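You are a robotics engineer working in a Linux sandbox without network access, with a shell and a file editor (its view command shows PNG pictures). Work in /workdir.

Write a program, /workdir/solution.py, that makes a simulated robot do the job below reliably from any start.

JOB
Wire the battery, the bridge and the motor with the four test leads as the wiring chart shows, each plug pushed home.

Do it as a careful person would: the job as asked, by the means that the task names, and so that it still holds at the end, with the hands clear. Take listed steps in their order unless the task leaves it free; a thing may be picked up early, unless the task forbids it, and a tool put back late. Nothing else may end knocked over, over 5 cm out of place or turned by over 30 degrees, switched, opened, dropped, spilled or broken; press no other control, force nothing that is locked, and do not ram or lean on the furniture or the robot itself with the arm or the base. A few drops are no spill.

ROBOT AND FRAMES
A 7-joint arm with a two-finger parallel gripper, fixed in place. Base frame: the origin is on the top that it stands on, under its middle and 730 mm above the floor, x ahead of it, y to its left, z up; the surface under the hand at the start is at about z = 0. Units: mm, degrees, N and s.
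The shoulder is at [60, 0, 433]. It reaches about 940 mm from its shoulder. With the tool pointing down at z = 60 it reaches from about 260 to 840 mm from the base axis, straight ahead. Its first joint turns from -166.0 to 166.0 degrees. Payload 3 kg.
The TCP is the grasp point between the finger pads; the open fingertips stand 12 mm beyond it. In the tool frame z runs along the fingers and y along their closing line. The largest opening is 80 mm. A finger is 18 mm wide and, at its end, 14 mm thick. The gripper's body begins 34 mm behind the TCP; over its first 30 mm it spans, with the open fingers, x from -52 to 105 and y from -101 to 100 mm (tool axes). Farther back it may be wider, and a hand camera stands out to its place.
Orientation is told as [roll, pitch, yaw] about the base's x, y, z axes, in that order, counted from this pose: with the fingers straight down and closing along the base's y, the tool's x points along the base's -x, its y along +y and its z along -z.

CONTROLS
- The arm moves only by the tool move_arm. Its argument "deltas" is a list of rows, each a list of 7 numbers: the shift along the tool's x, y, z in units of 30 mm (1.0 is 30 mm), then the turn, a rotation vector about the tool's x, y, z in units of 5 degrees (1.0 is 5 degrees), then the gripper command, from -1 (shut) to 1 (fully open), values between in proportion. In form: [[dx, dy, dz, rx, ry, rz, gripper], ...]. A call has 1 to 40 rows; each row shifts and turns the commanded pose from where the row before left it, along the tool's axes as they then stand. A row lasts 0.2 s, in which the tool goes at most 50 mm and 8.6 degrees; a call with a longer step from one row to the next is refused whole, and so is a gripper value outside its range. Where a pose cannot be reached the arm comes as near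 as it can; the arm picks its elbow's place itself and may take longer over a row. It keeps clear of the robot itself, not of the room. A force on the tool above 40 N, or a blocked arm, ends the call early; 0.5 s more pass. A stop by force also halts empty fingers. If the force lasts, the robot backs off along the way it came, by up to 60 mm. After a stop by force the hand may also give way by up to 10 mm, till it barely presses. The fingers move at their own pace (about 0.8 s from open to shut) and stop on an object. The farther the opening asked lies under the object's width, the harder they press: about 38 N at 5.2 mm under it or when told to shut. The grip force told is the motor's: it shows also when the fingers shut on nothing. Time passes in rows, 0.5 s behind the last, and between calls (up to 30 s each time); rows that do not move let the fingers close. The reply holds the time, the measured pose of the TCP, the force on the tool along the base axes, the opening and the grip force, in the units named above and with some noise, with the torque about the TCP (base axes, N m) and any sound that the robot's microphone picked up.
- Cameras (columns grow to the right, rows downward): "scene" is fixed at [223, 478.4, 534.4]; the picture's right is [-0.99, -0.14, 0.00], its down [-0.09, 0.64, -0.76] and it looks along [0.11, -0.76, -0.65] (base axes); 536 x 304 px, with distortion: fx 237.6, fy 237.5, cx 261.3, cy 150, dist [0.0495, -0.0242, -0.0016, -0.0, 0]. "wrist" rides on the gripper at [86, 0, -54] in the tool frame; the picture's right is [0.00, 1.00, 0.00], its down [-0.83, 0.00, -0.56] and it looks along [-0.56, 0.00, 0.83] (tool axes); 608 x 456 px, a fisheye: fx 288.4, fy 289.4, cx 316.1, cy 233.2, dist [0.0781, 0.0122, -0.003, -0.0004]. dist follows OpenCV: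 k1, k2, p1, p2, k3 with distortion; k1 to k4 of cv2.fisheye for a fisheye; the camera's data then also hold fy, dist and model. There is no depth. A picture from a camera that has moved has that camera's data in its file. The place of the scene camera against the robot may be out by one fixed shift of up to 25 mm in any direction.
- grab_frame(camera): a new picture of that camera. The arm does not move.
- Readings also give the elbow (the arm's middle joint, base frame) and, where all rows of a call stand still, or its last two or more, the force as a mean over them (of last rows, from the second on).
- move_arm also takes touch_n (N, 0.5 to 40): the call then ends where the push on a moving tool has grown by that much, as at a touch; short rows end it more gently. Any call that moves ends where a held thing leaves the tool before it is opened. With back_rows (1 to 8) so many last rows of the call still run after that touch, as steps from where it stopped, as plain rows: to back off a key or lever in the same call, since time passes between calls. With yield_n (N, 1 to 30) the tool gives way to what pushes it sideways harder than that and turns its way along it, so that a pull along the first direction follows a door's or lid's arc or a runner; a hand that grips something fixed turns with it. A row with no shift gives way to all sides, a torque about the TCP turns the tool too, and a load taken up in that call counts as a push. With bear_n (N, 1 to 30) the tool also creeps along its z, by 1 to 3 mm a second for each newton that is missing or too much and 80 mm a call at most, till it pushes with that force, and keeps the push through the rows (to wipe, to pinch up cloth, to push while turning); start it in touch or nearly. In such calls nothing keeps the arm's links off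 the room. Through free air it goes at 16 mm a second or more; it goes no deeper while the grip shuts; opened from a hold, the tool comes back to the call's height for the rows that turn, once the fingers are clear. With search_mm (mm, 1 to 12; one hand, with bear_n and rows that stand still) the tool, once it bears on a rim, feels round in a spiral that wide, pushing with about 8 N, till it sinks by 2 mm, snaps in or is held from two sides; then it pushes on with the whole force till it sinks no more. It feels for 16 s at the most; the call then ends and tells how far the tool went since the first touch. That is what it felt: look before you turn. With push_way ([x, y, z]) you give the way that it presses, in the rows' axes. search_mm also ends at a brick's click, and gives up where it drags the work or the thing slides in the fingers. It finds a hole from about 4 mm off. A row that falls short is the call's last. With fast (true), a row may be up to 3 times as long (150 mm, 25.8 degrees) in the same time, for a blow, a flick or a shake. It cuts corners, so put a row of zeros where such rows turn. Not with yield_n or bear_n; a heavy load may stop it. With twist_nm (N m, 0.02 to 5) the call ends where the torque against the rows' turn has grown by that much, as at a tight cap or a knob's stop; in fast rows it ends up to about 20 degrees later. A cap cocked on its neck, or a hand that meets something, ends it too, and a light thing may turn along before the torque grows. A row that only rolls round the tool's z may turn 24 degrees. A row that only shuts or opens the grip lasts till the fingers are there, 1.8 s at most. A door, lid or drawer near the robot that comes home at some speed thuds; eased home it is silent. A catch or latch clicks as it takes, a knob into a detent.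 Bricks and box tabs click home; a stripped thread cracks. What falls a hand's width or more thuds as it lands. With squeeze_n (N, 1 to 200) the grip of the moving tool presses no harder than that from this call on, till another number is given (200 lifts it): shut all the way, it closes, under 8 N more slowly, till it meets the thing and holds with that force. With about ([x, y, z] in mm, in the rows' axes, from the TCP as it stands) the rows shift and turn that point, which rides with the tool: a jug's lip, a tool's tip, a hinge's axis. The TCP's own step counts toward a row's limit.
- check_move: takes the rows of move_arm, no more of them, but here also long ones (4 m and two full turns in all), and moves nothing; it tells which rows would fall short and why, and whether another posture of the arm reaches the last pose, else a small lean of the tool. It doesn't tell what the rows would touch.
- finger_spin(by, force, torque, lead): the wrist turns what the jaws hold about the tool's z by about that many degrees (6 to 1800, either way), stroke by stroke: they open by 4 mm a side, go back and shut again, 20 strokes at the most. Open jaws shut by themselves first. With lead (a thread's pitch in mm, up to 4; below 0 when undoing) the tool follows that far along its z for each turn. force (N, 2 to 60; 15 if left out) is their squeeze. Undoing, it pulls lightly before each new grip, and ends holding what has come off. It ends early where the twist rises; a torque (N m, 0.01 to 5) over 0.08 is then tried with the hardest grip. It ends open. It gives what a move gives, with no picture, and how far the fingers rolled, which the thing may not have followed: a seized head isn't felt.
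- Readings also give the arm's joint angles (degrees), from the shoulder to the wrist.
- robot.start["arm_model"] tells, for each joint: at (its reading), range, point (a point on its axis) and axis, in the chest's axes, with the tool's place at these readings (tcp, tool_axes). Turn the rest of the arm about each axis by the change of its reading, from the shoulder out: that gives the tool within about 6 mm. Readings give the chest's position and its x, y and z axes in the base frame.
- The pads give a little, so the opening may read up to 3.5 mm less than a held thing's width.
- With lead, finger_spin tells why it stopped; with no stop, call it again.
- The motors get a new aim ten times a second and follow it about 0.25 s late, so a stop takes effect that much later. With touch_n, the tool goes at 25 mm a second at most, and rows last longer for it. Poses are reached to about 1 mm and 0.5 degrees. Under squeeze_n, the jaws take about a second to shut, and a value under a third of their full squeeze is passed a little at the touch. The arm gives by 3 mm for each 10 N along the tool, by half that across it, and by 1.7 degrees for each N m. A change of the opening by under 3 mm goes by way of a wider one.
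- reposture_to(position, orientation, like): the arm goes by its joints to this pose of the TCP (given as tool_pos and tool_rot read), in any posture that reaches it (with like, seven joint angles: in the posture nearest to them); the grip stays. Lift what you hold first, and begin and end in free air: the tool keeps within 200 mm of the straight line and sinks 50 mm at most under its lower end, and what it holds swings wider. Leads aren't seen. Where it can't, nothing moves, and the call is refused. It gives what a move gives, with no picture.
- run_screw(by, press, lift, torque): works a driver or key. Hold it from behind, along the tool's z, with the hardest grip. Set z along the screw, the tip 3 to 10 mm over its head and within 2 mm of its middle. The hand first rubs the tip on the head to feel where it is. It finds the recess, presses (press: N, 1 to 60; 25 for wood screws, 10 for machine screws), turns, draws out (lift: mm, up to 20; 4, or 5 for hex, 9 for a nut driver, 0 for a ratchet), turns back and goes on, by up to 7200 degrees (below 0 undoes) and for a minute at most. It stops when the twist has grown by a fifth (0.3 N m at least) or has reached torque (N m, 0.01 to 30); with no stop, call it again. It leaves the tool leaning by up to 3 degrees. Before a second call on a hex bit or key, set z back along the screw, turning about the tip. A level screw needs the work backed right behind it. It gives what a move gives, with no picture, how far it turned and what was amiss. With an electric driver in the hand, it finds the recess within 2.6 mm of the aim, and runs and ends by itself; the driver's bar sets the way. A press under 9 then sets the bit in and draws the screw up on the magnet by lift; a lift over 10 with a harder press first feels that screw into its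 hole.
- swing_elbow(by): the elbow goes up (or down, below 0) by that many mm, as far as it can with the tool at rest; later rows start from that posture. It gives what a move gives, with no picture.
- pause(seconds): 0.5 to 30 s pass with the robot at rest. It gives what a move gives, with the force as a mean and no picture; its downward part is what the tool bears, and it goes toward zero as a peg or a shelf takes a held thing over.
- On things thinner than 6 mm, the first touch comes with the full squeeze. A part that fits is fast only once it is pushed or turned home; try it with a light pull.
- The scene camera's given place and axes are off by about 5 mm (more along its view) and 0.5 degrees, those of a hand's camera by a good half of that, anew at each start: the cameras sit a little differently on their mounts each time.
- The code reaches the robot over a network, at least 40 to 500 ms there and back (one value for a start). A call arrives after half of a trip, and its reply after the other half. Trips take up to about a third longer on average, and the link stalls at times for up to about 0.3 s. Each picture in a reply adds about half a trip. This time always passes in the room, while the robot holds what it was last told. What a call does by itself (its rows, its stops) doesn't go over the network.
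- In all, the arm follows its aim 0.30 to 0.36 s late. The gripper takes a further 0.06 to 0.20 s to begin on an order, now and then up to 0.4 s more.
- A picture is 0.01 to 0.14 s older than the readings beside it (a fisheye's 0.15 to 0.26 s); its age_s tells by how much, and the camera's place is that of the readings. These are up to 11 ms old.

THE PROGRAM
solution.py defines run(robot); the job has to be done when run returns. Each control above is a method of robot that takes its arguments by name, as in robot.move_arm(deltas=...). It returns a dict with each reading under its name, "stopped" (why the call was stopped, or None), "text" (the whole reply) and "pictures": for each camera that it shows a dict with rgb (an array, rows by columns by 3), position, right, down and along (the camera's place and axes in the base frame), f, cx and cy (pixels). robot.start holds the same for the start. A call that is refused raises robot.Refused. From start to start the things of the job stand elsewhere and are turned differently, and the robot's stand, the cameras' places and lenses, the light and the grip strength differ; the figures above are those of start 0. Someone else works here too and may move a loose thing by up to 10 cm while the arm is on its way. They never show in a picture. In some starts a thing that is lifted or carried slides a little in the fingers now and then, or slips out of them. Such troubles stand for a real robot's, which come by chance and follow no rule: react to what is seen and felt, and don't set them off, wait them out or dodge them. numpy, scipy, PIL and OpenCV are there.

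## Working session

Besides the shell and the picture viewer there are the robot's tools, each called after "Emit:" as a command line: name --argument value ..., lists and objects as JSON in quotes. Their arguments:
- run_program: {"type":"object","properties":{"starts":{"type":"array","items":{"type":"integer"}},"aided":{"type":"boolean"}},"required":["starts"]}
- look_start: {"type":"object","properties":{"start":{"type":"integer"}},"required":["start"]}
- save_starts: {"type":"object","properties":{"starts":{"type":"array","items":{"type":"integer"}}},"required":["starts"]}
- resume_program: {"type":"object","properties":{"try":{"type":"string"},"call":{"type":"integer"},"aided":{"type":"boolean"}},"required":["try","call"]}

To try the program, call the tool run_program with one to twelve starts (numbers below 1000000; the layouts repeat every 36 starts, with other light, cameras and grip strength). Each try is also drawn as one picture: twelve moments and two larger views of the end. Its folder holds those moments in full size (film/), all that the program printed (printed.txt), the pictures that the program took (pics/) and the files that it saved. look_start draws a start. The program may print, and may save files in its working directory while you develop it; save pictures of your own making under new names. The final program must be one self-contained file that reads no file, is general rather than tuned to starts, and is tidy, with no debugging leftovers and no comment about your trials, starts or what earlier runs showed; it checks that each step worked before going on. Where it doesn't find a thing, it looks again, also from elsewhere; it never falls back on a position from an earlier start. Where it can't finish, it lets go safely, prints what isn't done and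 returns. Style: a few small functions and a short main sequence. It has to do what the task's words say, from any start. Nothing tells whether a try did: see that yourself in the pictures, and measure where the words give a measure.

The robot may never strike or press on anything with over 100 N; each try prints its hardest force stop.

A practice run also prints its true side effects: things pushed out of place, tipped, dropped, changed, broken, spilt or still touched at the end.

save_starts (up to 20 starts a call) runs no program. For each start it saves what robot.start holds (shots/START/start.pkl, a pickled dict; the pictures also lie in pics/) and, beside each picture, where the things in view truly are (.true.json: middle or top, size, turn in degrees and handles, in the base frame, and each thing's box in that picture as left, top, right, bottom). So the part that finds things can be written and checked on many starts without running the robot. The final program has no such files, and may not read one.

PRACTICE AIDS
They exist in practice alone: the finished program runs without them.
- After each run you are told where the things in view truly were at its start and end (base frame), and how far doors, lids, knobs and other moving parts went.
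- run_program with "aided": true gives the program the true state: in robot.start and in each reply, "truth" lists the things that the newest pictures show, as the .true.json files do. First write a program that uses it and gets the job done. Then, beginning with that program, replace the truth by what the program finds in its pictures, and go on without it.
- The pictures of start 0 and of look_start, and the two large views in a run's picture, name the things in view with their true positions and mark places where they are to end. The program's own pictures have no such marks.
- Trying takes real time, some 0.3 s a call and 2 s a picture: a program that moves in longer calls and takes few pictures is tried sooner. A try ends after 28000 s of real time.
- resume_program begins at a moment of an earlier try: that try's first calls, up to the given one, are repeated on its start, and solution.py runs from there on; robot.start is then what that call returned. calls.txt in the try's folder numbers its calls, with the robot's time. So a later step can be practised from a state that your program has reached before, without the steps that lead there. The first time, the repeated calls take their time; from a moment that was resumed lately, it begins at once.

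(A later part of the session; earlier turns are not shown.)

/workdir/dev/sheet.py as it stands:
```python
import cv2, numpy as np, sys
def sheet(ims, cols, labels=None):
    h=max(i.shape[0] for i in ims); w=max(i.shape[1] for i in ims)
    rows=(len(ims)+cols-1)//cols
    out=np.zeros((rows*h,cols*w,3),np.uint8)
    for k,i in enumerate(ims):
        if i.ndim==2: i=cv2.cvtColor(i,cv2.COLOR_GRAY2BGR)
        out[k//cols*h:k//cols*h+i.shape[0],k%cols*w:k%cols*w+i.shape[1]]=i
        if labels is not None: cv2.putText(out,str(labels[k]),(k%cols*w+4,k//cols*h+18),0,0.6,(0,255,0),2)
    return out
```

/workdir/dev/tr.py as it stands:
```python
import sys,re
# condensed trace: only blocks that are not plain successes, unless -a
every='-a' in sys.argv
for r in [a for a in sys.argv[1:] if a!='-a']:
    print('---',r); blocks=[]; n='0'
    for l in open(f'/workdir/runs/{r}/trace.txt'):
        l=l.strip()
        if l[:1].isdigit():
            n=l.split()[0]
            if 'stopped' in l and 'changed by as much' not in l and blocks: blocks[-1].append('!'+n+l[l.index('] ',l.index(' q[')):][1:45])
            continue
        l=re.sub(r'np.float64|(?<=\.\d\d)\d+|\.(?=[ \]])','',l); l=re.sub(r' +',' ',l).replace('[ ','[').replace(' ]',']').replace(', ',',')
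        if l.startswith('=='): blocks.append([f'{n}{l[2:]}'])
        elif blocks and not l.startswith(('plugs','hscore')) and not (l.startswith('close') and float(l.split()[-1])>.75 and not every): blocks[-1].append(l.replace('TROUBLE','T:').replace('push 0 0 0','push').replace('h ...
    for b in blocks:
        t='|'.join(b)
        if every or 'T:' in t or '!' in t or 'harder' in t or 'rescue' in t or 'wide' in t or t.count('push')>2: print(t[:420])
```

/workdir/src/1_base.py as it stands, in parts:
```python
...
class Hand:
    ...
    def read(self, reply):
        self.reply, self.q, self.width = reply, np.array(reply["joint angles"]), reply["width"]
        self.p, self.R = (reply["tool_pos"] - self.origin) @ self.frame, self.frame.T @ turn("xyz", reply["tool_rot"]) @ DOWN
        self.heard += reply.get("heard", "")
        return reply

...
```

Emit:
run_program --starts '[8,7,1,2,3,10,11,12,15,16,18,23]' --aided true

```text
start 8: the program ran to its end; ended at 1143 s after 554 calls; force stops 0; side effects: none; picture: runs/021_start8/film.png
truly, at the start (base frame, mm): red test lead middle [24.0, 331.0, 4.0]; red test plug middle [143.0, 354.0, 6.0], turned -64.0 degrees; red test plug middle [130.0, 395.0, 6.0], turned -68.0 degrees; black test lead middle [36.0, 326.0, 4.0]; black test plug middle [86.0, 439.0, 6.0], turned -12.0 degrees; black test plug middle [44.0, 446.0, 6.0], turned -22.0 degrees; blue test lead middle [265.0, 616.0, 2.0]; blue test plug middle [269.0, 494.0, 6.0], turned 172.0 degrees; blue test plug middle [227.0, 500.0, 6.0], turned 172.0 degrees; yellow test lead middle [272.0, 696.0, 3.0]; yellow test plug middle [220.0, 589.0, 6.0], turned 152.0 degrees; yellow test plug middle [183.0, 609.0, 6.0],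 turned 152.0 degrees; wiring chart middle [-79.0, 712.0, 133.0], turned 40.0 degrees
truly, at the end (base frame, mm): red test lead middle [-17.0, 449.0, 55.0]; red test plug middle [5.0, 547.0, 53.0], turned 6.0 degrees; red test plug middle [-114.0, 428.0, 53.0], turned 54.0 degrees; black test lead middle [-18.0, 503.0, 53.0]; black test plug middle [-84.0, 458.0, 53.0], turned 146.0 degrees; black test plug middle [34.0, 576.0, 53.0], turned -94.0 degrees; blue test lead middle [122.0, 692.0, 65.0]; blue test plug middle [64.0, 606.0, 53.0], turned -94.0 degrees; blue test plug middle [234.0, 776.0, 53.0], turned 46.0 degrees; yellow test lead middle [158.0, 720.0, 68.0]; yellow test plug middle [94.0, 636.0, 54.0], turned 7.0 degrees; yellow test plug middle [264.0, 806.0, 53.0], turned 136.0 degrees; wiring chart middle [-79.0, 712.0, 133.0], turned 40.0 degrees

start 7: the program ran to its end; ended at 838 s after 471 calls; force stops 0; side effects: none; picture: runs/021_start7/film.png
truly, at the start (base frame, mm): red test lead middle [-23.0, 256.0, 3.0]; red test plug middle [81.0, 325.0, 6.0], turned -44.0 degrees; red test plug middle [49.0, 352.0, 6.0], turned -47.0 degrees; black test lead middle [30.0, 343.0, 2.0]; black test plug middle [106.0, 442.0, 6.0], turned -24.0 degrees; black test plug middle [65.0, 457.0, 6.0], turned -33.0 degrees; blue test lead middle [341.0, 665.0, 4.0]; blue test plug middle [339.0, 543.0, 6.0], turned 169.0 degrees; blue test plug middle [298.0, 550.0, 6.0], turned 169.0 degrees; yellow test lead middle [308.0, 607.0, 2.0]; yellow test plug middle [193.0, 564.0, 6.0], turned 101.0 degrees; yellow test plug middle [185.0, 606.0, 6.0], turned 101.0 degrees; wiring chart middle [-56.0, 759.0, 133.0], turned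 45.0 degrees
truly, at the end (base frame, mm): red test lead middle [-32.0, 448.0, 60.0]; red test plug middle [5.0, 547.0, 53.0], turned -84.0 degrees; red test plug middle [-114.0, 428.0, 53.0], turned 52.0 degrees; black test lead middle [-21.0, 500.0, 54.0]; black test plug middle [35.0, 576.0, 53.0], turned -85.0 degrees; black test plug middle [-85.0, 458.0, 53.0], turned -35.0 degrees; blue test lead middle [141.0, 671.0, 66.0]; blue test plug middle [234.0, 776.0, 53.0], turned 45.0 degrees; blue test plug middle [64.0, 606.0, 53.0], turned -95.0 degrees; yellow test lead middle [169.0, 706.0, 77.0]; yellow test plug middle [94.0, 636.0, 53.0], turned -94.0 degrees; yellow test plug middle [264.0, 805.0, 53.0], turned 135.0 degrees; wiring chart middle [-56.0, 759.0, 133.0], turned 45.0 degrees

start 1: the program ran to its end; ended at 810 s after 385 calls; force stops 0; side effects: none; picture: runs/021_start1/film.png
truly, at the start (base frame, mm): red test lead middle [383.0, 3.0, 2.0]; red test plug middle [504.0, 22.0, 6.0], turned -71.0 degrees; red test plug middle [491.0, 61.0, 6.0], turned -71.0 degrees; black test lead middle [350.0, 121.0, 2.0]; black test plug middle [473.0, 131.0, 6.0], turned -76.0 degrees; black test plug middle [462.0, 171.0, 6.0], turned -76.0 degrees; blue test lead middle [738.0, 55.0, 2.0]; blue test plug middle [616.0, 64.0, 6.0], turned 76.0 degrees; blue test plug middle [626.0, 104.0, 6.0], turned 76.0 degrees; yellow test lead middle [737.0, 208.0, 2.0]; yellow test plug middle [630.0, 153.0, 6.0], turned 113.0 degrees; yellow test plug middle [614.0, 192.0, 6.0], turned 113.0 degrees; wiring chart middle [503.0, 471.0, 133.0], turned 4.0 degrees
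truly, at the end (base frame, mm): red test lead middle [324.0, 289.0, 59.0]; red test plug middle [390.0, 283.0, 53.0], turned -130.0 degrees; red test plug middle [222.0, 283.0, 53.0], turned -39.0 degrees; black test lead middle [335.0, 286.0, 62.0]; black test plug middle [432.0, 283.0, 53.0], turned -140.0 degrees; black test plug middle [264.0, 283.0, 53.0], turned 20.0 degrees; blue test lead middle [597.0, 327.0, 63.0]; blue test plug middle [714.0, 283.0, 53.0], turned -90.0 degrees; blue test plug middle [474.0, 283.0, 53.0], turned 130.0 degrees; yellow test lead middle [617.0, 302.0, 73.0]; yellow test plug middle [516.0, 283.0, 53.0], turned -138.0 degrees; yellow test plug middle [756.0, 283.0, 53.0], turned 10.0 degrees; wiring chart middle [503.0, 471.0, 133.0], turned 4.0 degrees

start 2: the program ran to its end; ended at 878 s after 464 calls; force stops 0; side effects: none; picture: runs/021_start2/film.png
truly, at the start (base frame, mm): red test lead middle [269.0, -238.0, 2.0]; red test plug middle [383.0, -282.0, 6.0], turned -102.0 degrees; red test plug middle [391.0, -241.0, 6.0], turned -102.0 degrees; black test lead middle [274.0, -19.0, 2.0]; black test plug middle [347.0, -118.0, 6.0], turned -134.0 degrees; black test plug middle [376.0, -88.0, 6.0], turned -134.0 degrees; blue test lead middle [469.0, -456.0, 2.0]; blue test plug middle [421.0, -344.0, 6.0], turned 13.0 degrees; blue test plug middle [462.0, -334.0, 6.0], turned 13.0 degrees; yellow test lead middle [538.0, -305.0, 2.0]; yellow test plug middle [441.0, -230.0, 6.0], turned 43.0 degrees; yellow test plug middle [471.0, -201.0, 6.0], turned 43.0 degrees; wiring chart middle [681.0, -33.0, 133.0], turned -48.0 degrees
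truly, at the end (base frame, mm): red test lead middle [421.0, -13.0, 59.0]; red test plug middle [357.0, 43.0, 53.0], turned -96.0 degrees; red test plug middle [476.0, -76.0, 53.0], turned 175.0 degrees; black test lead middle [456.0, -22.0, 60.0]; black test plug middle [506.0, -105.0, 53.0], turned 166.0 degrees; black test plug middle [387.0, 14.0, 53.0], turned -35.0 degrees; blue test lead middle [607.0, -205.0, 66.0]; blue test plug middle [705.0, -305.0, 53.0], turned -134.0 degrees; blue test plug middle [535.0, -135.0, 53.0], turned 175.0 degrees; yellow test lead middle [650.0, -227.0, 65.0]; yellow test plug middle [565.0, -165.0, 53.0], turned 175.0 degrees; yellow test plug middle [735.0, -335.0, 53.0], turned -35.0 degrees; wiring chart middle [681.0, -33.0, 133.0], turned -48.0 degrees

start 3: the program ran to its end; ended at 687 s after 359 calls; force stops 0; side effects: wr yellow a on the floor; wr yellow b on the floor; picture: runs/021_start3/film.png
truly, at the start (base frame, mm): red test lead middle [287.0, -102.0, 2.0]; red test plug middle [366.0, -196.0, 6.0], turned -130.0 degrees; red test plug middle [393.0, -164.0, 6.0], turned -130.0 degrees; black test lead middle [333.0, 23.0, 2.0]; black test plug middle [391.0, -85.0, 6.0], turned -142.0 degrees; black test plug middle [424.0, -60.0, 6.0], turned -141.0 degrees; blue test lead middle [562.0, -376.0, 2.0]; blue test plug middle [451.0, -324.0, 6.0], turned 55.0 degrees; blue test plug middle [475.0, -290.0, 6.0], turned 55.0 degrees; yellow test lead middle [680.0, -336.0, 2.0]; yellow test plug middle [565.0, -297.0, 6.0], turned 66.0 degrees; yellow test plug middle [583.0, -258.0, 6.0], turned 66.0 degrees; wiring chart middle [689.0, 36.0, 133.0], turned -45.0 degrees
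truly, at the end (base frame, mm): red test lead middle [449.0, 2.0, 52.0]; red test plug middle [393.0, 78.0, 53.0], turned -15.0 degrees; red test plug middle [511.0, -40.0, 53.0], turned 175.0 degrees; black test lead middle [489.0, 13.0, 58.0]; black test plug middle [541.0, -70.0, 53.0], turned 176.0 degrees; black test plug middle [422.0, 49.0, 53.0], turned -35.0 degrees; blue test lead middle [642.0, -170.0, 66.0]; blue test plug middle [740.0, -269.0, 53.0], turned -135.0 degrees; blue test plug middle [571.0, -100.0, 53.0], turned 176.0 degrees; wiring chart middle [689.0, 36.0, 133.0], turned -45.0 degrees
Not done: no yellow plug was seen to be home in OUT B.
Not done: no yellow plug was seen to be home in COMMON.

start 10: the program ran to its end; ended at 801 s after 347 calls; force stops 0; side effects: none; picture: runs/021_start10/film.png
truly, at the start (base frame, mm): red test lead middle [351.0, -98.0, 2.0]; red test plug middle [471.0, -77.0, 6.0], turned -70.0 degrees; red test plug middle [457.0, -37.0, 6.0], turned -70.0 degrees; black test lead middle [322.0, 17.0, 2.0]; black test plug middle [442.0, 46.0, 6.0], turned -66.0 degrees; black test plug middle [425.0, 84.0, 6.0], turned -66.0 degrees; blue test lead middle [671.0, -105.0, 2.0]; blue test plug middle [554.0, -70.0, 6.0], turned 64.0 degrees; blue test plug middle [572.0, -32.0, 6.0], turned 64.0 degrees; yellow test lead middle [719.0, 103.0, 2.0]; yellow test plug middle [610.0, 54.0, 6.0], turned 110.0 degrees; yellow test plug middle [595.0, 94.0, 6.0], turned 110.0 degrees; wiring chart middle [455.0, 348.0, 133.0], turned -3.0 degrees
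truly, at the end (base frame, mm): red test lead middle [324.0, 188.0, 60.0]; red test plug middle [390.0, 183.0, 53.0], turned -130.0 degrees; red test plug middle [222.0, 183.0, 53.0], turned -40.0 degrees; black test lead middle [364.0, 189.0, 70.0]; black test plug middle [432.0, 183.0, 53.0], turned -140.0 degrees; black test plug middle [264.0, 183.0, 53.0], turned -51.0 degrees; blue test lead middle [574.0, 183.0, 66.0]; blue test plug middle [714.0, 183.0, 53.0], turned -91.0 degrees; blue test plug middle [474.0, 183.0, 53.0], turned -139.0 degrees; yellow test lead middle [622.0, 187.0, 78.0]; yellow test plug middle [516.0, 183.0, 53.0], turned -139.0 degrees; yellow test plug middle [756.0, 183.0, 53.0], turned 100.0 degrees; wiring chart middle [455.0, 348.0, 133.0], turned -3.0 degrees

start 11: the program ran to its end; ended at 733 s after 357 calls; force stops 0; side effects: none; picture: runs/021_start11/film.png
truly, at the start (base frame, mm): red test lead middle [239.0, 167.0, 2.0]; red test plug middle [357.0, 134.0, 6.0], turned -96.0 degrees; red test plug middle [361.0, 176.0, 6.0], turned -96.0 degrees; black test lead middle [294.0, 284.0, 2.0]; black test plug middle [397.0, 228.0, 6.0], turned -119.0 degrees; black test plug middle [418.0, 265.0, 6.0], turned -119.0 degrees; blue test lead middle [712.0, 109.0, 2.0]; blue test plug middle [601.0, 158.0, 6.0], turned 56.0 degrees; blue test plug middle [624.0, 193.0, 6.0], turned 56.0 degrees; yellow test lead middle [637.0, 220.0, 2.0]; yellow test plug middle [527.0, 170.0, 6.0], turned 71.0 degrees; yellow test plug middle [541.0, 210.0, 6.0], turned 71.0 degrees
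truly, at the end (base frame, mm): red test lead middle [314.0, 366.0, 54.0]; red test plug middle [222.0, 383.0, 53.0], turned 10.0 degrees; red test plug middle [390.0, 383.0, 53.0], turned -140.0 degrees; black test lead middle [342.0, 341.0, 113.0]; black test plug middle [432.0, 383.0, 53.0], turned -129.0 degrees; black test plug middle [264.0, 383.0, 53.0], turned 11.0 degrees; blue test lead middle [575.0, 384.0, 64.0]; blue test plug middle [714.0, 383.0, 53.0], turned -90.0 degrees; blue test plug middle [474.0, 383.0, 53.0], turned -140.0 degrees; yellow test lead middle [620.0, 374.0, 77.0]; yellow test plug middle [756.0, 383.0, 53.0], turned 10.0 degrees; yellow test plug middle [516.0, 383.0, 53.0], turned -141.0 degrees; wiring chart middle [486.0, 556.0, 133.0], turned 0.0 degrees

start 12: the program ran to its end; ended at 821 s after 397 calls; force stops 0; side effects: none; picture: runs/021_start12/film.png
truly, at the start (base frame, mm): red test lead middle [329.0, -52.0, 2.0]; red test plug middle [396.0, -155.0, 6.0], turned -137.0 degrees; red test plug middle [426.0, -127.0, 6.0], turned -137.0 degrees; black test lead middle [328.0, 87.0, 2.0]; black test plug middle [389.0, -19.0, 6.0], turned -140.0 degrees; black test plug middle [421.0, 8.0, 6.0], turned -140.0 degrees; blue test lead middle [554.0, -381.0, 2.0]; blue test plug middle [509.0, -268.0, 6.0], turned 12.0 degrees; blue test plug middle [550.0, -259.0, 6.0], turned 12.0 degrees; yellow test lead middle [584.0, -152.0, 2.0]; yellow test plug middle [470.0, -113.0, 6.0], turned 66.0 degrees; yellow test plug middle [487.0, -74.0, 6.0], turned 66.0 degrees; wiring chart middle [697.0, 99.0, 133.0], turned -41.0 degrees
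truly, at the end (base frame, mm): red test lead middle [447.0, 73.0, 51.0]; red test plug middle [392.0, 149.0, 53.0], turned -15.0 degrees; red test plug middle [511.0, 30.0, 53.0], turned -174.0 degrees; black test lead middle [493.0, 85.0, 63.0]; black test plug middle [541.0, 1.0, 53.0], turned 95.0 degrees; black test plug middle [422.0, 120.0, 53.0], turned -35.0 degrees; blue test lead middle [663.0, -94.0, 71.0]; blue test plug middle [740.0, -199.0, 53.0], turned -135.0 degrees; blue test plug middle [571.0, -29.0, 53.0], turned 176.0 degrees; yellow test lead middle [680.0, -129.0, 78.0]; yellow test plug middle [600.0, -59.0, 53.0], turned 175.0 degrees; yellow test plug middle [770.0, -229.0, 53.0], turned 56.0 degrees; wiring chart middle [697.0, 99.0, 133.0], turned -41.0 degrees

start 15: the program ran to its end; ended at 913 s after 456 calls; force stops 0; side effects: none; picture: runs/021_start15/film.png
truly, at the start (base frame, mm): red test lead middle [9.0, -335.0, 2.0]; red test plug middle [45.0, -452.0, 6.0], turned -153.0 degrees; red test plug middle [83.0, -433.0, 6.0], turned -153.0 degrees; black test lead middle [188.0, -256.0, 2.0]; black test plug middle [168.0, -375.0, 6.0], turned 176.0 degrees; black test plug middle [210.0, -378.0, 6.0], turned 176.0 degrees; blue test lead middle [76.0, -664.0, 3.0]; blue test plug middle [11.0, -561.0, 6.0], turned 23.0 degrees; blue test plug middle [49.0, -543.0, 6.0], turned 23.0 degrees; yellow test lead middle [141.0, -684.0, 3.0]; yellow test plug middle [181.0, -568.0, 6.0], turned -25.0 degrees; yellow test plug middle [217.0, -590.0, 6.0], turned -26.0 degrees; wiring chart middle [460.0, -444.0, 133.0], turned -94.0 degrees
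truly, at the end (base frame, mm): red test lead middle [280.0, -323.0, 58.0]; red test plug middle [283.0, -390.0, 53.0], turned 129.0 degrees; red test plug middle [283.0, -222.0, 53.0], turned -160.0 degrees; black test lead middle [262.0, -372.0, 58.0]; black test plug middle [283.0, -264.0, 53.0], turned -80.0 degrees; black test plug middle [283.0, -432.0, 53.0], turned 130.0 degrees; blue test lead middle [269.0, -575.0, 63.0]; blue test plug middle [283.0, -474.0, 53.0], turned 131.0 degrees; blue test plug middle [283.0, -714.0, 53.0], turned 1.0 degrees; yellow test lead middle [295.0, -614.0, 73.0]; yellow test plug middle [283.0, -516.0, 53.0], turned 130.0 degrees; yellow test plug middle [283.0, -756.0, 53.0], turned 1.0 degrees; wiring chart middle [460.0, -444.0, 133.0], turned -94.0 degrees

start 16: the program ran to its end; ended at 666 s after 346 calls; force stops 0; side effects: none; picture: runs/021_start16/film.png
truly, at the start (base frame, mm): red test lead middle [367.0, 159.0, 2.0]; red test plug middle [485.0, 194.0, 6.0], turned -63.0 degrees; red test plug middle [466.0, 232.0, 6.0], turned -63.0 degrees; black test lead middle [187.0, 283.0, 2.0]; black test plug middle [307.0, 258.0, 6.0], turned -91.0 degrees; black test plug middle [308.0, 300.0, 6.0], turned -91.0 degrees; blue test lead middle [678.0, 126.0, 2.0]; blue test plug middle [556.0, 129.0, 6.0], turned 79.0 degrees; blue test plug middle [564.0, 170.0, 6.0], turned 79.0 degrees; yellow test lead middle [700.0, 283.0, 2.0]; yellow test plug middle [584.0, 242.0, 6.0], turned 100.0 degrees; yellow test plug middle [577.0, 283.0, 6.0], turned 100.0 degrees
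truly, at the end (base frame, mm): red test lead middle [314.0, 362.0, 51.0]; red test plug middle [222.0, 383.0, 53.0], turned 10.0 degrees; red test plug middle [390.0, 383.0, 53.0], turned -140.0 degrees; black test lead middle [332.0, 395.0, 73.0]; black test plug middle [432.0, 383.0, 53.0], turned -141.0 degrees; black test plug middle [264.0, 383.0, 53.0], turned 10.0 degrees; blue test lead middle [586.0, 383.0, 67.0]; blue test plug middle [714.0, 383.0, 53.0], turned -91.0 degrees; blue test plug middle [474.0, 383.0, 53.0], turned -140.0 degrees; yellow test lead middle [619.0, 400.0, 65.0]; yellow test plug middle [516.0, 383.0, 53.0], turned -140.0 degrees; yellow test plug middle [756.0, 383.0, 53.0], turned 10.0 degrees; wiring chart middle [495.0, 560.0, 133.0], turned 3.0 degrees

start 18: the program ran to its end; ended at 713 s after 362 calls; force stops 1, the hardest at 40 N; side effects: none; picture: runs/021_start18/film.png
truly, at the start (base frame, mm): red test lead middle [259.0, -81.0, 2.0]; red test plug middle [380.0, -56.0, 6.0], turned -68.0 degrees; red test plug middle [364.0, -17.0, 6.0], turned -68.0 degrees; black test lead middle [261.0, 2.0, 2.0]; black test plug middle [378.0, 40.0, 6.0], turned -62.0 degrees; black test plug middle [358.0, 77.0, 6.0], turned -62.0 degrees; blue test lead middle [682.0, -43.0, 2.0]; blue test plug middle [560.0, -36.0, 6.0], turned 77.0 degrees; blue test plug middle [570.0, 5.0, 6.0], turned 77.0 degrees; yellow test lead middle [642.0, 97.0, 2.0]; yellow test plug middle [521.0, 75.0, 6.0], turned 91.0 degrees; yellow test plug middle [521.0, 117.0, 6.0], turned 91.0 degrees
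truly, at the end (base frame, mm): red test lead middle [323.0, 190.0, 61.0]; red test plug middle [390.0, 183.0, 53.0], turned -131.0 degrees; red test plug middle [222.0, 183.0, 53.0], turned -40.0 degrees; black test lead middle [364.0, 189.0, 71.0]; black test plug middle [432.0, 183.0, 53.0], turned -140.0 degrees; black test plug middle [264.0, 183.0, 53.0], turned -50.0 degrees; blue test lead middle [585.0, 183.0, 66.0]; blue test plug middle [714.0, 183.0, 53.0], turned -89.0 degrees; blue test plug middle [474.0, 183.0, 53.0], turned -140.0 degrees; yellow test lead middle [620.0, 200.0, 64.0]; yellow test plug middle [516.0, 183.0, 53.0], turned -140.0 degrees; yellow test plug middle [756.0, 183.0, 53.0], turned 11.0 degrees; wiring chart middle [493.0, 348.0, 133.0], turned 2.0 degrees

start 23: the program ran to its end; ended at 1081 s after 542 calls; force stops 1, the hardest at 40 N; side effects: none; picture: runs/021_start23/film.png
truly, at the start (base frame, mm): red test lead middle [366.0, 182.0, 2.0]; red test plug middle [460.0, 201.0, 6.0], turned -104.0 degrees; red test plug middle [470.0, 242.0, 6.0], turned -104.0 degrees; black test lead middle [262.0, 223.0, 2.0]; black test plug middle [384.0, 210.0, 6.0], turned -86.0 degrees; black test plug middle [381.0, 252.0, 6.0], turned -86.0 degrees; blue test lead middle [617.0, 71.0, 2.0]; blue test plug middle [505.0, 120.0, 6.0], turned 56.0 degrees; blue test plug middle [529.0, 155.0, 6.0], turned 56.0 degrees; yellow test lead middle [755.0, 207.0, 2.0]; yellow test plug middle [632.0, 211.0, 6.0], turned 79.0 degrees; yellow test plug middle [641.0, 252.0, 6.0], turned 79.0 degrees
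truly, at the end (base frame, mm): red test lead middle [357.0, 312.0, 66.0]; red test plug middle [222.0, 333.0, 54.0], turned -5.0 degrees; red test plug middle [390.0, 333.0, 53.0], turned -8.0 degrees; black test lead middle [344.0, 384.0, 66.0]; black test plug middle [432.0, 333.0, 53.0], turned -139.0 degrees; black test plug middle [264.0, 333.0, 53.0], turned 10.0 degrees; blue test lead middle [574.0, 334.0, 66.0]; blue test plug middle [714.0, 333.0, 53.0], turned -90.0 degrees; blue test plug middle [474.0, 333.0, 53.0], turned -140.0 degrees; yellow test lead middle [619.0, 350.0, 65.0]; yellow test plug middle [516.0, 333.0, 53.0], turned -140.0 degrees; yellow test plug middle [756.0, 333.0, 53.0], turned 11.0 degrees; wiring chart middle [494.0, 520.0, 133.0], turned -2.0 degrees
```

```bash
cd /workdir; python dev/tr.py $(cd runs; ls -d 021_*) | cut -c1-400
```

```text
--- 021_start1
119 0 V|pick [164 -300 6] -92 0 0 3.5|brush -0.1|push 13.5 13.5|push -3.5 0 0 13.6 13.6|push 3.5 0 0 15.2 15.2|push -5 1.2 0 13.8 13.8|brush -0.3|push -2 0 0 6.9 -8.4 snap|h 0 V [-0.3] -0.0
174 OUT A|rescue forced|pinch [454.3 -190.8 16.5] 2.7
--- 021_start10
224 OUT B|rescue forced|pinch [439.1 -110.8 16.5] 2.2
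--- 021_start11
101 IN-|rescue forced|pinch [168.4 -102 16.2] 4.9
--- 021_start12
86 IN-|rescue forced|pinch [85.2 -76.8 16.4] 2.8|reposture_to REFUSED it found no way there; nothing moved|T: the arm did not get to its place
113 IN-|rescue|pinch [142.8 -214.1 19.2] 2.9|reposture_to REFUSED it found no way there; nothing moved|T: the arm did not get to its place
--- 021_start15
82 IN-|rescue forced|pinch [122.1 -69.9 16.5] 3.7
204 SLOW|pick [209 -321 6] -114 -24 0 6.0|brush -2.2|push 13.9 13.9|push -3.5 0 0 14.0 14.0|push 3.5 0 0 14.0 14.0|push -5 1.2 0 13.8 13.8|brush -2.5|push -2 0 0 13.5 13.5|push 2 0 0 8.3 1.5 snap|h SLOW [-0.4] 0.2
259 OUT B|pick [307 -226 6] 46 24 0 5.2|wide 13.9|wide 13.8|lay out -100 -50|brush -1.4|push 14.7 14.7|push -3.5 0 0 14.1 14.1|push 3.5 0 0 15.4 15.4|push -5 1.2 0 14.0 14.0|brush -1.5|push -2 0 0 14.5 14.5|push 2 0 0 14.6 14.6|push -5 3.4 0 14.1 14.1|push 7 0 0 16.2 16.2|brush -1.6|push 0 0 2.2 13.3 13.3|push 0 0 -2.2 15.2 15.2|push -5 6 0 14.1 14.1|push 11 0 0 16.5 16.5|T: the plug did not go in
--- 021_start16
82 IN-|rescue forced|pinch [51.9 -122.7 16.6] 4.1
--- 021_start18
53 +12 V|pick [153 -303 6] -99 0 0 3.0|brush -1.0|!81 stopped in row 17: the force on the tool pa|push 6.7 -7.3 snap|h +12 V [-0.7] 0.0
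86 IN-|rescue forced|pinch [128.2 -157.4 16.7] 5.0|reposture_to REFUSED it found no way there; nothing moved|reposture_to REFUSED it found no way there; nothing moved|reposture_to REFUSED it found no way there; nothing moved|reposture_to REFUSED it found no way there; nothing moved|reposture_to REFUSED it found no way there; nothing moved|T: the arm did not get to its place|reposture_to REFUSED it
--- 021_start2
12 IN+|rescue forced|pinch [207 -240.3 17.1] 1.9
138 0 V|T: no loose black plug was found within reach
144 0 V|rescue|lay out -100 -60|brush 0.6|push 7.3 1.0 snap
177 0 V|rescue|lay out -108 -60|brush 0.5|push 13.1 13.1|push -3.5 0 0 14.3 14.3|push 3.5 0 0 14.7 14.7|push -5 1.2 0 14.1 14.1|brush 0.4|push -2 0 0 7.8 0.9 snap
233 0 V|pick [118 -295 6] -105 0 0 4.2|brush 0.1|push 14.1 14.1|push -3.5 0 0 14.0 14.0|push 3.5 0 0 6.8 1.5 snap|h 0 V [0.5 -0.3] -0.6
315 SLOW|pick [203 -304 6] -109 0 0 2.9|brush -0.7|push 14.8 14.8|push -3.5 0 0 13.8 13.8|push 3.5 0 0 15.4 15.4|push -5 1.2 0 7.8 0.7 snap|h SLOW [-0.3] -0.4
--- 021_start23
12 IN+|rescue forced|pinch [197 -97.3 19.9] 0.0|pinch [196.9 -97.7 15.6] 2.9
295 COMMON|pick [222 -294 6] -106 0 0 3.3|brush -0.3|push 14.8 14.8|push -3.5 0 0 14.0 14.0|push 3.5 0 0 15.4 15.4|push -5 1.2 0 8.3 0.2 snap|h COMMON [-0.3] -0.2
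338 IN+|h IN+ [inf inf inf inf inf] -0.3|T: high|brush -1.8|push 14.1 14.1|push -3.5 0 0 11.2 -6.8|harder -6.8|!379 stopped in row 1: the force on the tool pas
380 IN+|h IN+ [inf inf inf inf inf] -0.3|T: high|T: the plug is not in the fingers
398 IN+|rescue|lay out -60 -90|brush 2.2|push 14.7 14.7|push -3.5 0 0 14.2 14.2|push 3.5 0 0 8.6 6.2|harder 1.1 snap
445 IN+|pick [152 -186 6] 33 24 0 7.1|reposture_to REFUSED it found no way there; nothing moved|T: the arm did not get to its place
--- 021_start3
155 OUT A|pick [321 -201 6] -169 0 0 2.5|lay out -100 -50|brush -0.3|push 14.7 14.7|push -3.5 0 0 14.5 14.5|push 3.5 0 0 15.1 15.1|push -5 1.2 0 8.0 0.3 snap|h OUT A [0.7] -0.0
232 OUT B|rescue forced|pinch [422.9 -85.3 17] 1.6
253 OUT B|T: no loose yellow plug was found within reach
259 OUT B|rescue|T: the yellow lead was not found
265 OUT B|rescue|T: the yellow lead was not found
271 OUT B|rescue|T: the yellow lead was not found
277 OUT B|rescue|T: the yellow lead was not found
283 COMMON|T: no loose yellow plug was found within reach
289 COMMON|rescue|T: the yellow lead was not found
295 COMMON|rescue|T: the yellow lead was not found
301 COMMON|rescue|T: the yellow lead was not found
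307 COMMON|rescue|T: the yellow lead was not found
313 OUT B|rescue|T: the yellow lead was not found
319 OUT B|rescue|T: the yellow lead was not found
325 OUT B|rescue|T: the yellow lead was not found
331 OUT B|rescue|T: the yellow lead was not found
337 OUT B|rescue|T: the yellow lead was not found
343 COMMON|rescue|T: the yellow lead was not found
349 COMMON|rescue|T: the yellow lead was not found|real 1499.92
--- 021_start7
79 +12 V|pick [115 -305 6] -89 0 0 2.7|brush 0.8|push 14.9 14.9|push -3.5 0 0 14.2 14.2|push 3.5 0 0 8.3 1.9 snap|harder 1.5 snap|h +12 V [-0.1] -0.1
124 IN-|rescue forced|pinch [113.5 -110.2 16.7] 2.2
178 0 V|pick [183 -295 6] -95 0 0 2.9|brush 0.0|push 14.8 14.8|push -3.5 0 0 14.2 14.2|push 3.5 0 0 15.2 15.2|push -5 1.2 0 13.7 13.7|brush -0.2|push -2 0 0 14.6 14.6|push 2 0 0 15.2 15.2|push -5 3.4 0 14.5 14.5|push 7 0 0 15.7 15.7|brush 0.0|push 0 0 2.2 15.0 15.0|push 0 0 -2.2 7.4 1.2 snap|h 0 V [-0.4] -0.1
358 COMMON|pick [222 -311 6] -93 0 -3 3.6|brush 0.1 stopped|push 13.9 13.9|push -3.5 0 0 14.2 14.2|push 3.5 0 0 15.2 15.2|push -5 1.2 0 14.0 14.0|brush -0.0 stopped|push -2 0 0 13.3 13.3|push 2 0 0 15.6 15.6|push -5 3.4 0 13.9 13.9|push 7 0 0 16.1 16.1|brush 0.1 stopped|push 0 0 2.2 8.1 1.1 snap|h COMMON [-0.6] -0.1
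--- 021_start8
12 IN+|rescue forced|pinch [83.2 -217.3 16.6] 2.3
122 IN-|pick [156 -254 6] -28 -12 0 4.3|lay out -100 -50|brush -0.8|push 15.0 15.0|push -3.5 0 0 13.2 13.2|push 3.5 0 0 15.5 15.5|push -5 1.2 0 7.2 0.4 snap|h IN- [0.2] -0.0
239 SLOW|pick [177 -288 6] -106 0 0 3.4|brush -0.9|push 13.7 13.7|push -3.5 0 0 14.4 14.4|push 3.5 0 0 7.6 2.0 snap|harder 0.8 snap|h SLOW [-0.5] -0.0
302 OUT B|pick [316 -219 6] -148 0 0 2.5|lay out -100 -50|brush -1.3|push 15.0 15.0|push -3.5 0 0 6.6 2.0 snap|harder -1.6 snap|h OUT B [2.6 2.6 2.9 3.1 2.6] -0.0|T: high|lay out -92 -40|brush -2.7|push 8.7 1.5 snap|h OUT B [2.6 3.1 2.9 3.4 3.1] -0.0|T: high|lay out -100 -50|brush -2.2|push 7.1 3.6 snap|harder -1.3 snap|h OUT B [2.4 2.6 2.6 2.4 2.4] -0.0|T: high|lay out -100 -40|brush -2.0|push 8.
457 COMMON|pick [230 -327 6] -101 0 -3 3.4|brush -1.0|push 14.0 14.0|push -3.5 0 0 13.5 13.5|push 3.5 0 0 13.1 13.1|push -5 1.2 0 13.8 13.8|brush -0.8 stopped|push -2 0 0 14.2 14.2|push 2 0 0 7.9 1.2 snap|h COMMON [-0.3] -0.0
```

```bash
cd /workdir; grep -n -A12 -E '^(76) ' runs/021_start18/trace.txt | cut -c1-330; echo; grep -A200 '^302 ' runs/021_start8/trace.txt | grep -E '^(height|push|harder|brush|lay|hscore x|==|TROU)' | tr '\n' '|' | cut -c1-1500
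```

```text
90:76 152.5 move23 {'touch_n': 8} [237.9,170.8,78.5] [0.0,-45.0,140.0] F[0.3,0.8,0.1] w11.4/25 q[19,28,6,157,68,41,-184]  
91-brush -1.0 
92-77 154.4 move5 {'touch_n': 15} [229.2,176.3,81.9] [0.0,-45.0,140.0] F[0.3,0.9,-0.3] w11.4/24 q[20,27,7,158,69,40,-184]  
93-78 grab_frame {'camera': 'wrist'} taken
94-79 155.7 move1  [229.5,176.1,79.7] [0.0,-45.0,140.0] F[-0.3,0.3,-0.1] w11.4/25 q[20,27,7,157,69,40,-184]  
95-80 158.7 move11 {'touch_n': 9} [229.0,176.9,69.0] [-0.1,-45.2,140.1] F[0.0,1.9,6.1] w11.4/25 q[19,30,8,156,70,40,-186]  
96-81 163.1 move17 {'touch_n': 20} [230.5,175.7,55.0] [-0.1,-45.4,140.1] F[0.0,0.9,1.4] w11.4/25 q[19,33,8,154,71,39,-188] stopped in row 17: the force on the tool passed its limit at 40 N (the {'heard': 'snap', 'stopped in row 17': 'the force on the tool passed its limit at 40 N (the readings are from after the stop); the comma
97-push 0 0 0 6.7 -7.3 snap
98-82 164.5 move2  [230.5,175.7,55.0] [-0.1,-45.4,140.1] F[0.0,0.4,-0.5] w22.2/0 q[19,33,8,154,71,39,-188]  {'mean force': [-0.02, 0.28, 0.14]}
99-83 167.6 move11  [282.0,130.3,98.5] [0.1,-44.8,140.0] F[-1.6,-0.3,0.3] w22.2/0 q[16,24,-1,155,54,46,-179]  
100-84 168.6 move1  [282.0,130.5,98.5] [0.1,-44.8,140.0] F[0.4,-0.6,-0.2] w22.2/0 q[16,24,-1,155,54,46,-179]  {'mean force': [-0.09, -0.2, -0.19]}
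101-85 grab_frame {'camera': 'wrist'} taken
102-hscore 0.66

== OUT B|lay out -100 -50|brush -1.3 |push 0 0 0 15.0 15.0 |push -3.5 0 0 6.6 2.0 snap|harder -1.6 snap|height OUT B [2.6 2.6 2.9 3.1 2.6] -0.0|TROUBLE high|lay out -92 -40|brush -2.7 |push 0 0 0 8.7 1.5 snap|height OUT B [2.6 3.1 2.9 3.4 3.1] -0.0|TROUBLE high|lay out -100 -50|brush -2.2 |push 0 0 0 7.1 3.6 snap|harder -1.3 snap|height OUT B [2.4 2.6 2.6 2.4 2.4] -0.0|TROUBLE high|lay out -100 -40|brush -2.0 |push 0 0 0 8.0 1.0 snap|height OUT B [0.6] -0.0|== COMMON|
```

View /workdir/runs/021_start3/film.png

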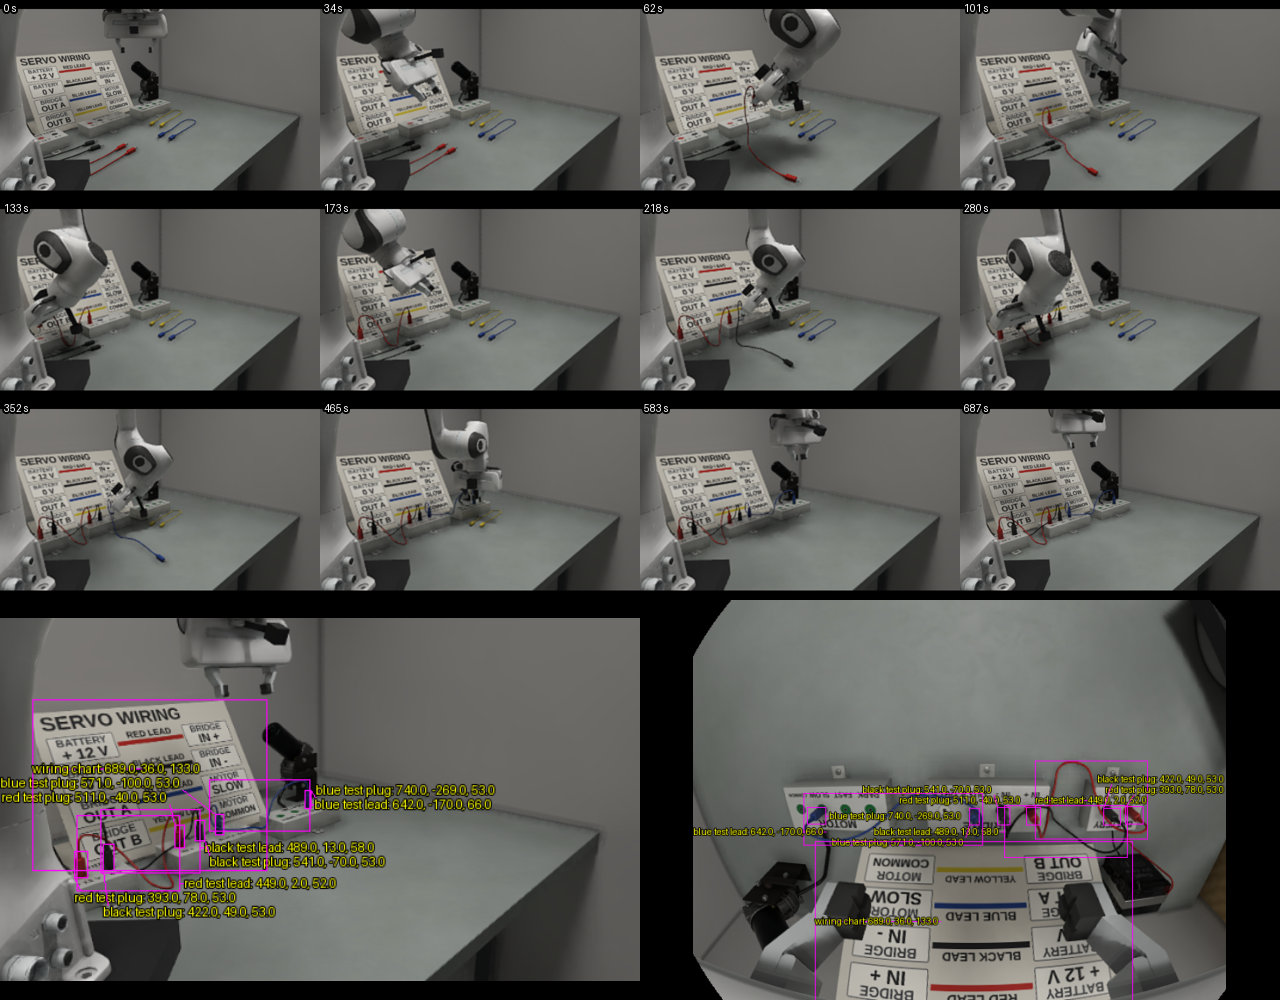

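```bash
cd /workdir; sed -n '/^232 /,/^254 /p' runs/021_start3/trace.txt | cut -c1-200; cat dev/trk.py; cd dev; python - <<'E'
from rd import *
for run in ['021_start8']:
    tr=open(f'/workdir/runs/{run}/trace.txt').read().split('\n')
    ids=[]
    for k,l in enumerate(tr):
        if 'grab_frame' in l and 300<int(l.split()[0])<460: ids.append(int(l.split()[0]))
    print(ids)
E
```

```text
232 449.5 move7  [663.7,-346.0,184.8] [0.2,-44.9,45.0] F[0.5,-0.1,0.6] w22.2/0 q[-45,46,8,92,53,52,-122]  
== OUT B
233 451.6 repo  [642.5,-310.3,218.0] [14.4,-10.0,47.5] F[-0.5,0.2,0.3] w22.2/0 q[-33,41,2,89,12,63,-86]  
234 453.5 repo  [620.4,-274.6,252.2] [-0.1,28.1,45.2] F[0.0,-0.8,0.8] w22.2/0 q[-18,32,-2,100,-27,63,-49]  
235 grab_frame {'camera': 'wrist'} taken
236 456.2 repo  [427.1,-227.7,274.2] [-0.2,8.1,45.2] F[0.3,-0.2,-0.2] w22.2/0 q[-28,-3,-2,148,-13,37,-65]  
237 grab_frame {'camera': 'wrist'} taken
rescue forced
238 464.7 repo  [632.2,-280.9,98.1] [0.1,-0.2,150.2] F[0.0,-0.8,-0.3] w22.2/0 q[-26,46,0,104,-1,31,-176]  
239 466.1 move2  [632.3,-280.8,98.0] [0.1,-0.1,150.2] F[0.0,-0.2,0.5] w14.5/0 q[-26,46,0,104,-1,31,-176]  {'mean force': [0.01, 0.06, 0.2]}
240 grab_frame {'camera': 'wrist'} taken
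241 468.1 move5  [632.8,-281.4,27.4] [0.2,-0.2,150.2] F[0.9,-0.3,0.4] w14.5/0 q[-27,56,1,98,-2,26,-175]  
242 470.5 move8 {'touch_n': 4} [632.0,-281.2,12.3] [0.1,-0.1,150.2] F[-1.2,-0.5,0.9] w14.5/0 q[-26,58,0,97,0,25,-176] stopped in row 8: the force on the tool changed by as much as was aske {'stopped i
243 471.7 move2  [632.1,-281.1,12.3] [0.1,-0.1,150.2] F[0.8,0.1,-0.7] w14.5/0 q[-26,58,0,97,0,25,-176]  {'mean force': [-0.05, 0.05, 0.54]}
244 472.7 move1  [632.2,-280.9,16.9] [0.1,-0.1,150.2] F[0.2,0.2,-0.3] w14.5/0 q[-26,57,0,97,-1,26,-176]  
245 474.1 move2  [632.3,-281.0,17.0] [0.1,-0.1,150.2] F[-0.3,-0.2,-0.2] w1.6/35 q[-26,57,0,97,-1,26,-176]  {'mean force': [-0.02, 0.01, 0.24]}
pinch [422.9 -85.3  17. ] 1.6
246 477.4 move11  [632.1,-281.1,216.4] [0.0,0.0,150.2] F[0.6,-0.2,-0.5] w1.3/35 q[-27,32,1,108,-1,41,-176]  
247 479.5 repo  [481.8,-300.0,328.2] [-0.3,-0.3,97.7] F[-0.3,0.0,-0.9] w1.0/36 q[-36,3,0,132,1,46,-134]  
248 481.6 repo  [331.3,-319.3,439.6] [-0.2,-0.2,45.7] F[0.7,-0.4,0.1] w0.0/26 q[-53,-23,3,141,1,61,-96] the held thing left the tool; the commanded pose is now the measured o {'heard': 'thud'}
249 484.0 move8  [334.0,-320.0,321.0] [-0.2,-0.2,45.8] F[0.3,0.1,-0.3] w0.0/25 q[-51,-12,2,150,1,42,-96]  
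250 488.6 move19  [478.1,-216.1,108.3] [-0.2,-0.1,45.8] F[-0.1,0.0,-0.2] w0.0/25 q[-34,28,5,140,-10,12,-65]  {'heard': 'thud, thud'}
251 495.3 move15 {'touch_n': 8} [555.9,-295.4,15.3] [-0.2,-0.2,45.8] F[-0.7,0.5,-0.2] w0.0/26 q[-36,52,4,112,-11,17,-69]  
252 496.9 move2  [555.8,-295.3,15.2] [-0.2,-0.2,45.8] F[0.2,0.1,1.0] w29.9/0 q[-36,52,4,112,-11,17,-69]  {'mean force': [0.16, -0.1, -0.08]}
253 499.5 move9  [556.8,-296.4,149.8] [-0.2,-0.2,45.8] F[-0.3,0.2,0.6] w29.9/0 q[-39,32,8,120,-9,28,-71]  
== OUT B
254 501.5 repo  [620.6,-274.7,251.9] [-0.1,27.9,45.1] F[-0.5,-0.1,1.2] w29.9/0 q[-18,32,-3,100,-27,63,-50]  
from rd import *
np.set_printoptions(suppress=True,linewidth=200,precision=0)
run=sys.argv[1]; a,b=map(int,sys.argv[2:4]); cols=sys.argv[4:]
log=load(run); k=[k for n,k,r in log if 'sockets' in k][0]; o,F=k['origin'],k['frame']
for i in range(a,b):
    n,kk,r=log[i]
    if 'tool_pos' not in r: continue
    print(i,n[:4],((np.array(r['tool_pos'])-o)@F).round(),*[f"{t['name'][:3]}{((np.array(t['centre'])-o)@F).round()}" for t in r.get('truth') or [] if 'plug' in t['name'] and t['name'].split()[0] in cols])
[304, 306, 309, 313, 323, 327, 343, 345, 347, 349, 351, 368, 372, 379, 381, 383, 385, 387, 404, 408, 420, 422, 424, 426, 428, 445, 449, 456, 459]
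```

```bash
cd /workdir; for s in 12 18 23; do echo "--- $s"; grep -B2 -A1 REFUSED runs/021_start$s/trace.txt | cut -c1-150 | uniq -c | head -40; done
```

```text
--- 12
      1 102 209.9 move10  [398.7,34.8,216.4] [0.0,0.0,-44.9] F[-0.3,-0.8,-0.1] w2.8/21 q[55,-10,-55,166,-24,22,67]  
      1 103 212.9 repo  [334.7,-77.3,328.0] [5.2,-0.6,0.3] F[-1.0,-0.7,-0.3] w2.8/21 q[2,-43,-25,171,-15,51,-7]  
      1 reposture_to REFUSED it found no way there; nothing moved
      1 TROUBLE the arm did not get to its place
      1 --
      1 127 258.9 move10  [340.8,-102.1,218.4] [0.1,0.0,30.0] F[0.6,-0.2,0.2] w2.5/21 q[-60,-19,52,172,38,24,-75]  
      1 128 261.0 repo  [305.7,-145.7,329.7] [-0.1,0.9,38.6] F[-0.4,0.5,-0.2] w2.5/21 q[-48,-43,21,172,18,51,-82]  
      1 reposture_to REFUSED it found no way there; nothing moved
      1 TROUBLE the arm did not get to its place
--- 18
      1 pinch [ 128.2 -157.4   16.7] 5.0
      1 102 201.8 move11  [350.1,24.2,218.8] [0.1,0.0,30.0] F[0.8,-0.3,0.1] w5.0/25 q[67,22,-73,148,-138,-33,107]  
      5 reposture_to REFUSED it found no way there; nothing moved
      1 TROUBLE the arm did not get to its place
      1 103 203.9 move1  [350.2,23.7,218.6] [0.0,0.1,30.0] F[0.0,0.3,-0.7] w5.0/26 q[67,22,-73,148,-138,-32,107]  {'mean force': [-0.14, -0.19, -0.25]}
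      3 reposture_to REFUSED it found no way there; nothing moved
      1 104 213.8 move40 {'touch_n': 4} [350.0,25.0,56.7] [0.0,0.1,30.0] F[-0.7,0.0,-1.1] w5.0/25 q[-14,34,3,147,-118,2,77]  
      1 --
      1 106 217.8 move7  [349.4,25.7,149.0] [0.1,0.0,30.0] F[-0.5,0.6,1.5] w30.1/0 q[45,27,-52,151,-117,-24,85]  
      1 == IN-
      1 reposture_to REFUSED it found no way there; nothing moved
      1 107 222.4 repo  [349.6,-9.9,274.7] [-0.1,7.9,90.1] F[-0.5,0.5,0.0] w30.1/0 q[34,-36,-42,172,-45,46,-57]  
--- 23
      1 461 grab_frame {'camera': 'wrist'} taken
      1 462 929.9 move6  [369.3,140.8,128.2] [0.0,44.8,-123.6] F[-0.1,0.4,0.3] w11.4/21 q[6,16,9,161,137,40,1]  
      1 reposture_to REFUSED it found no way there; nothing moved
      1 TROUBLE the arm did not get to its place
```

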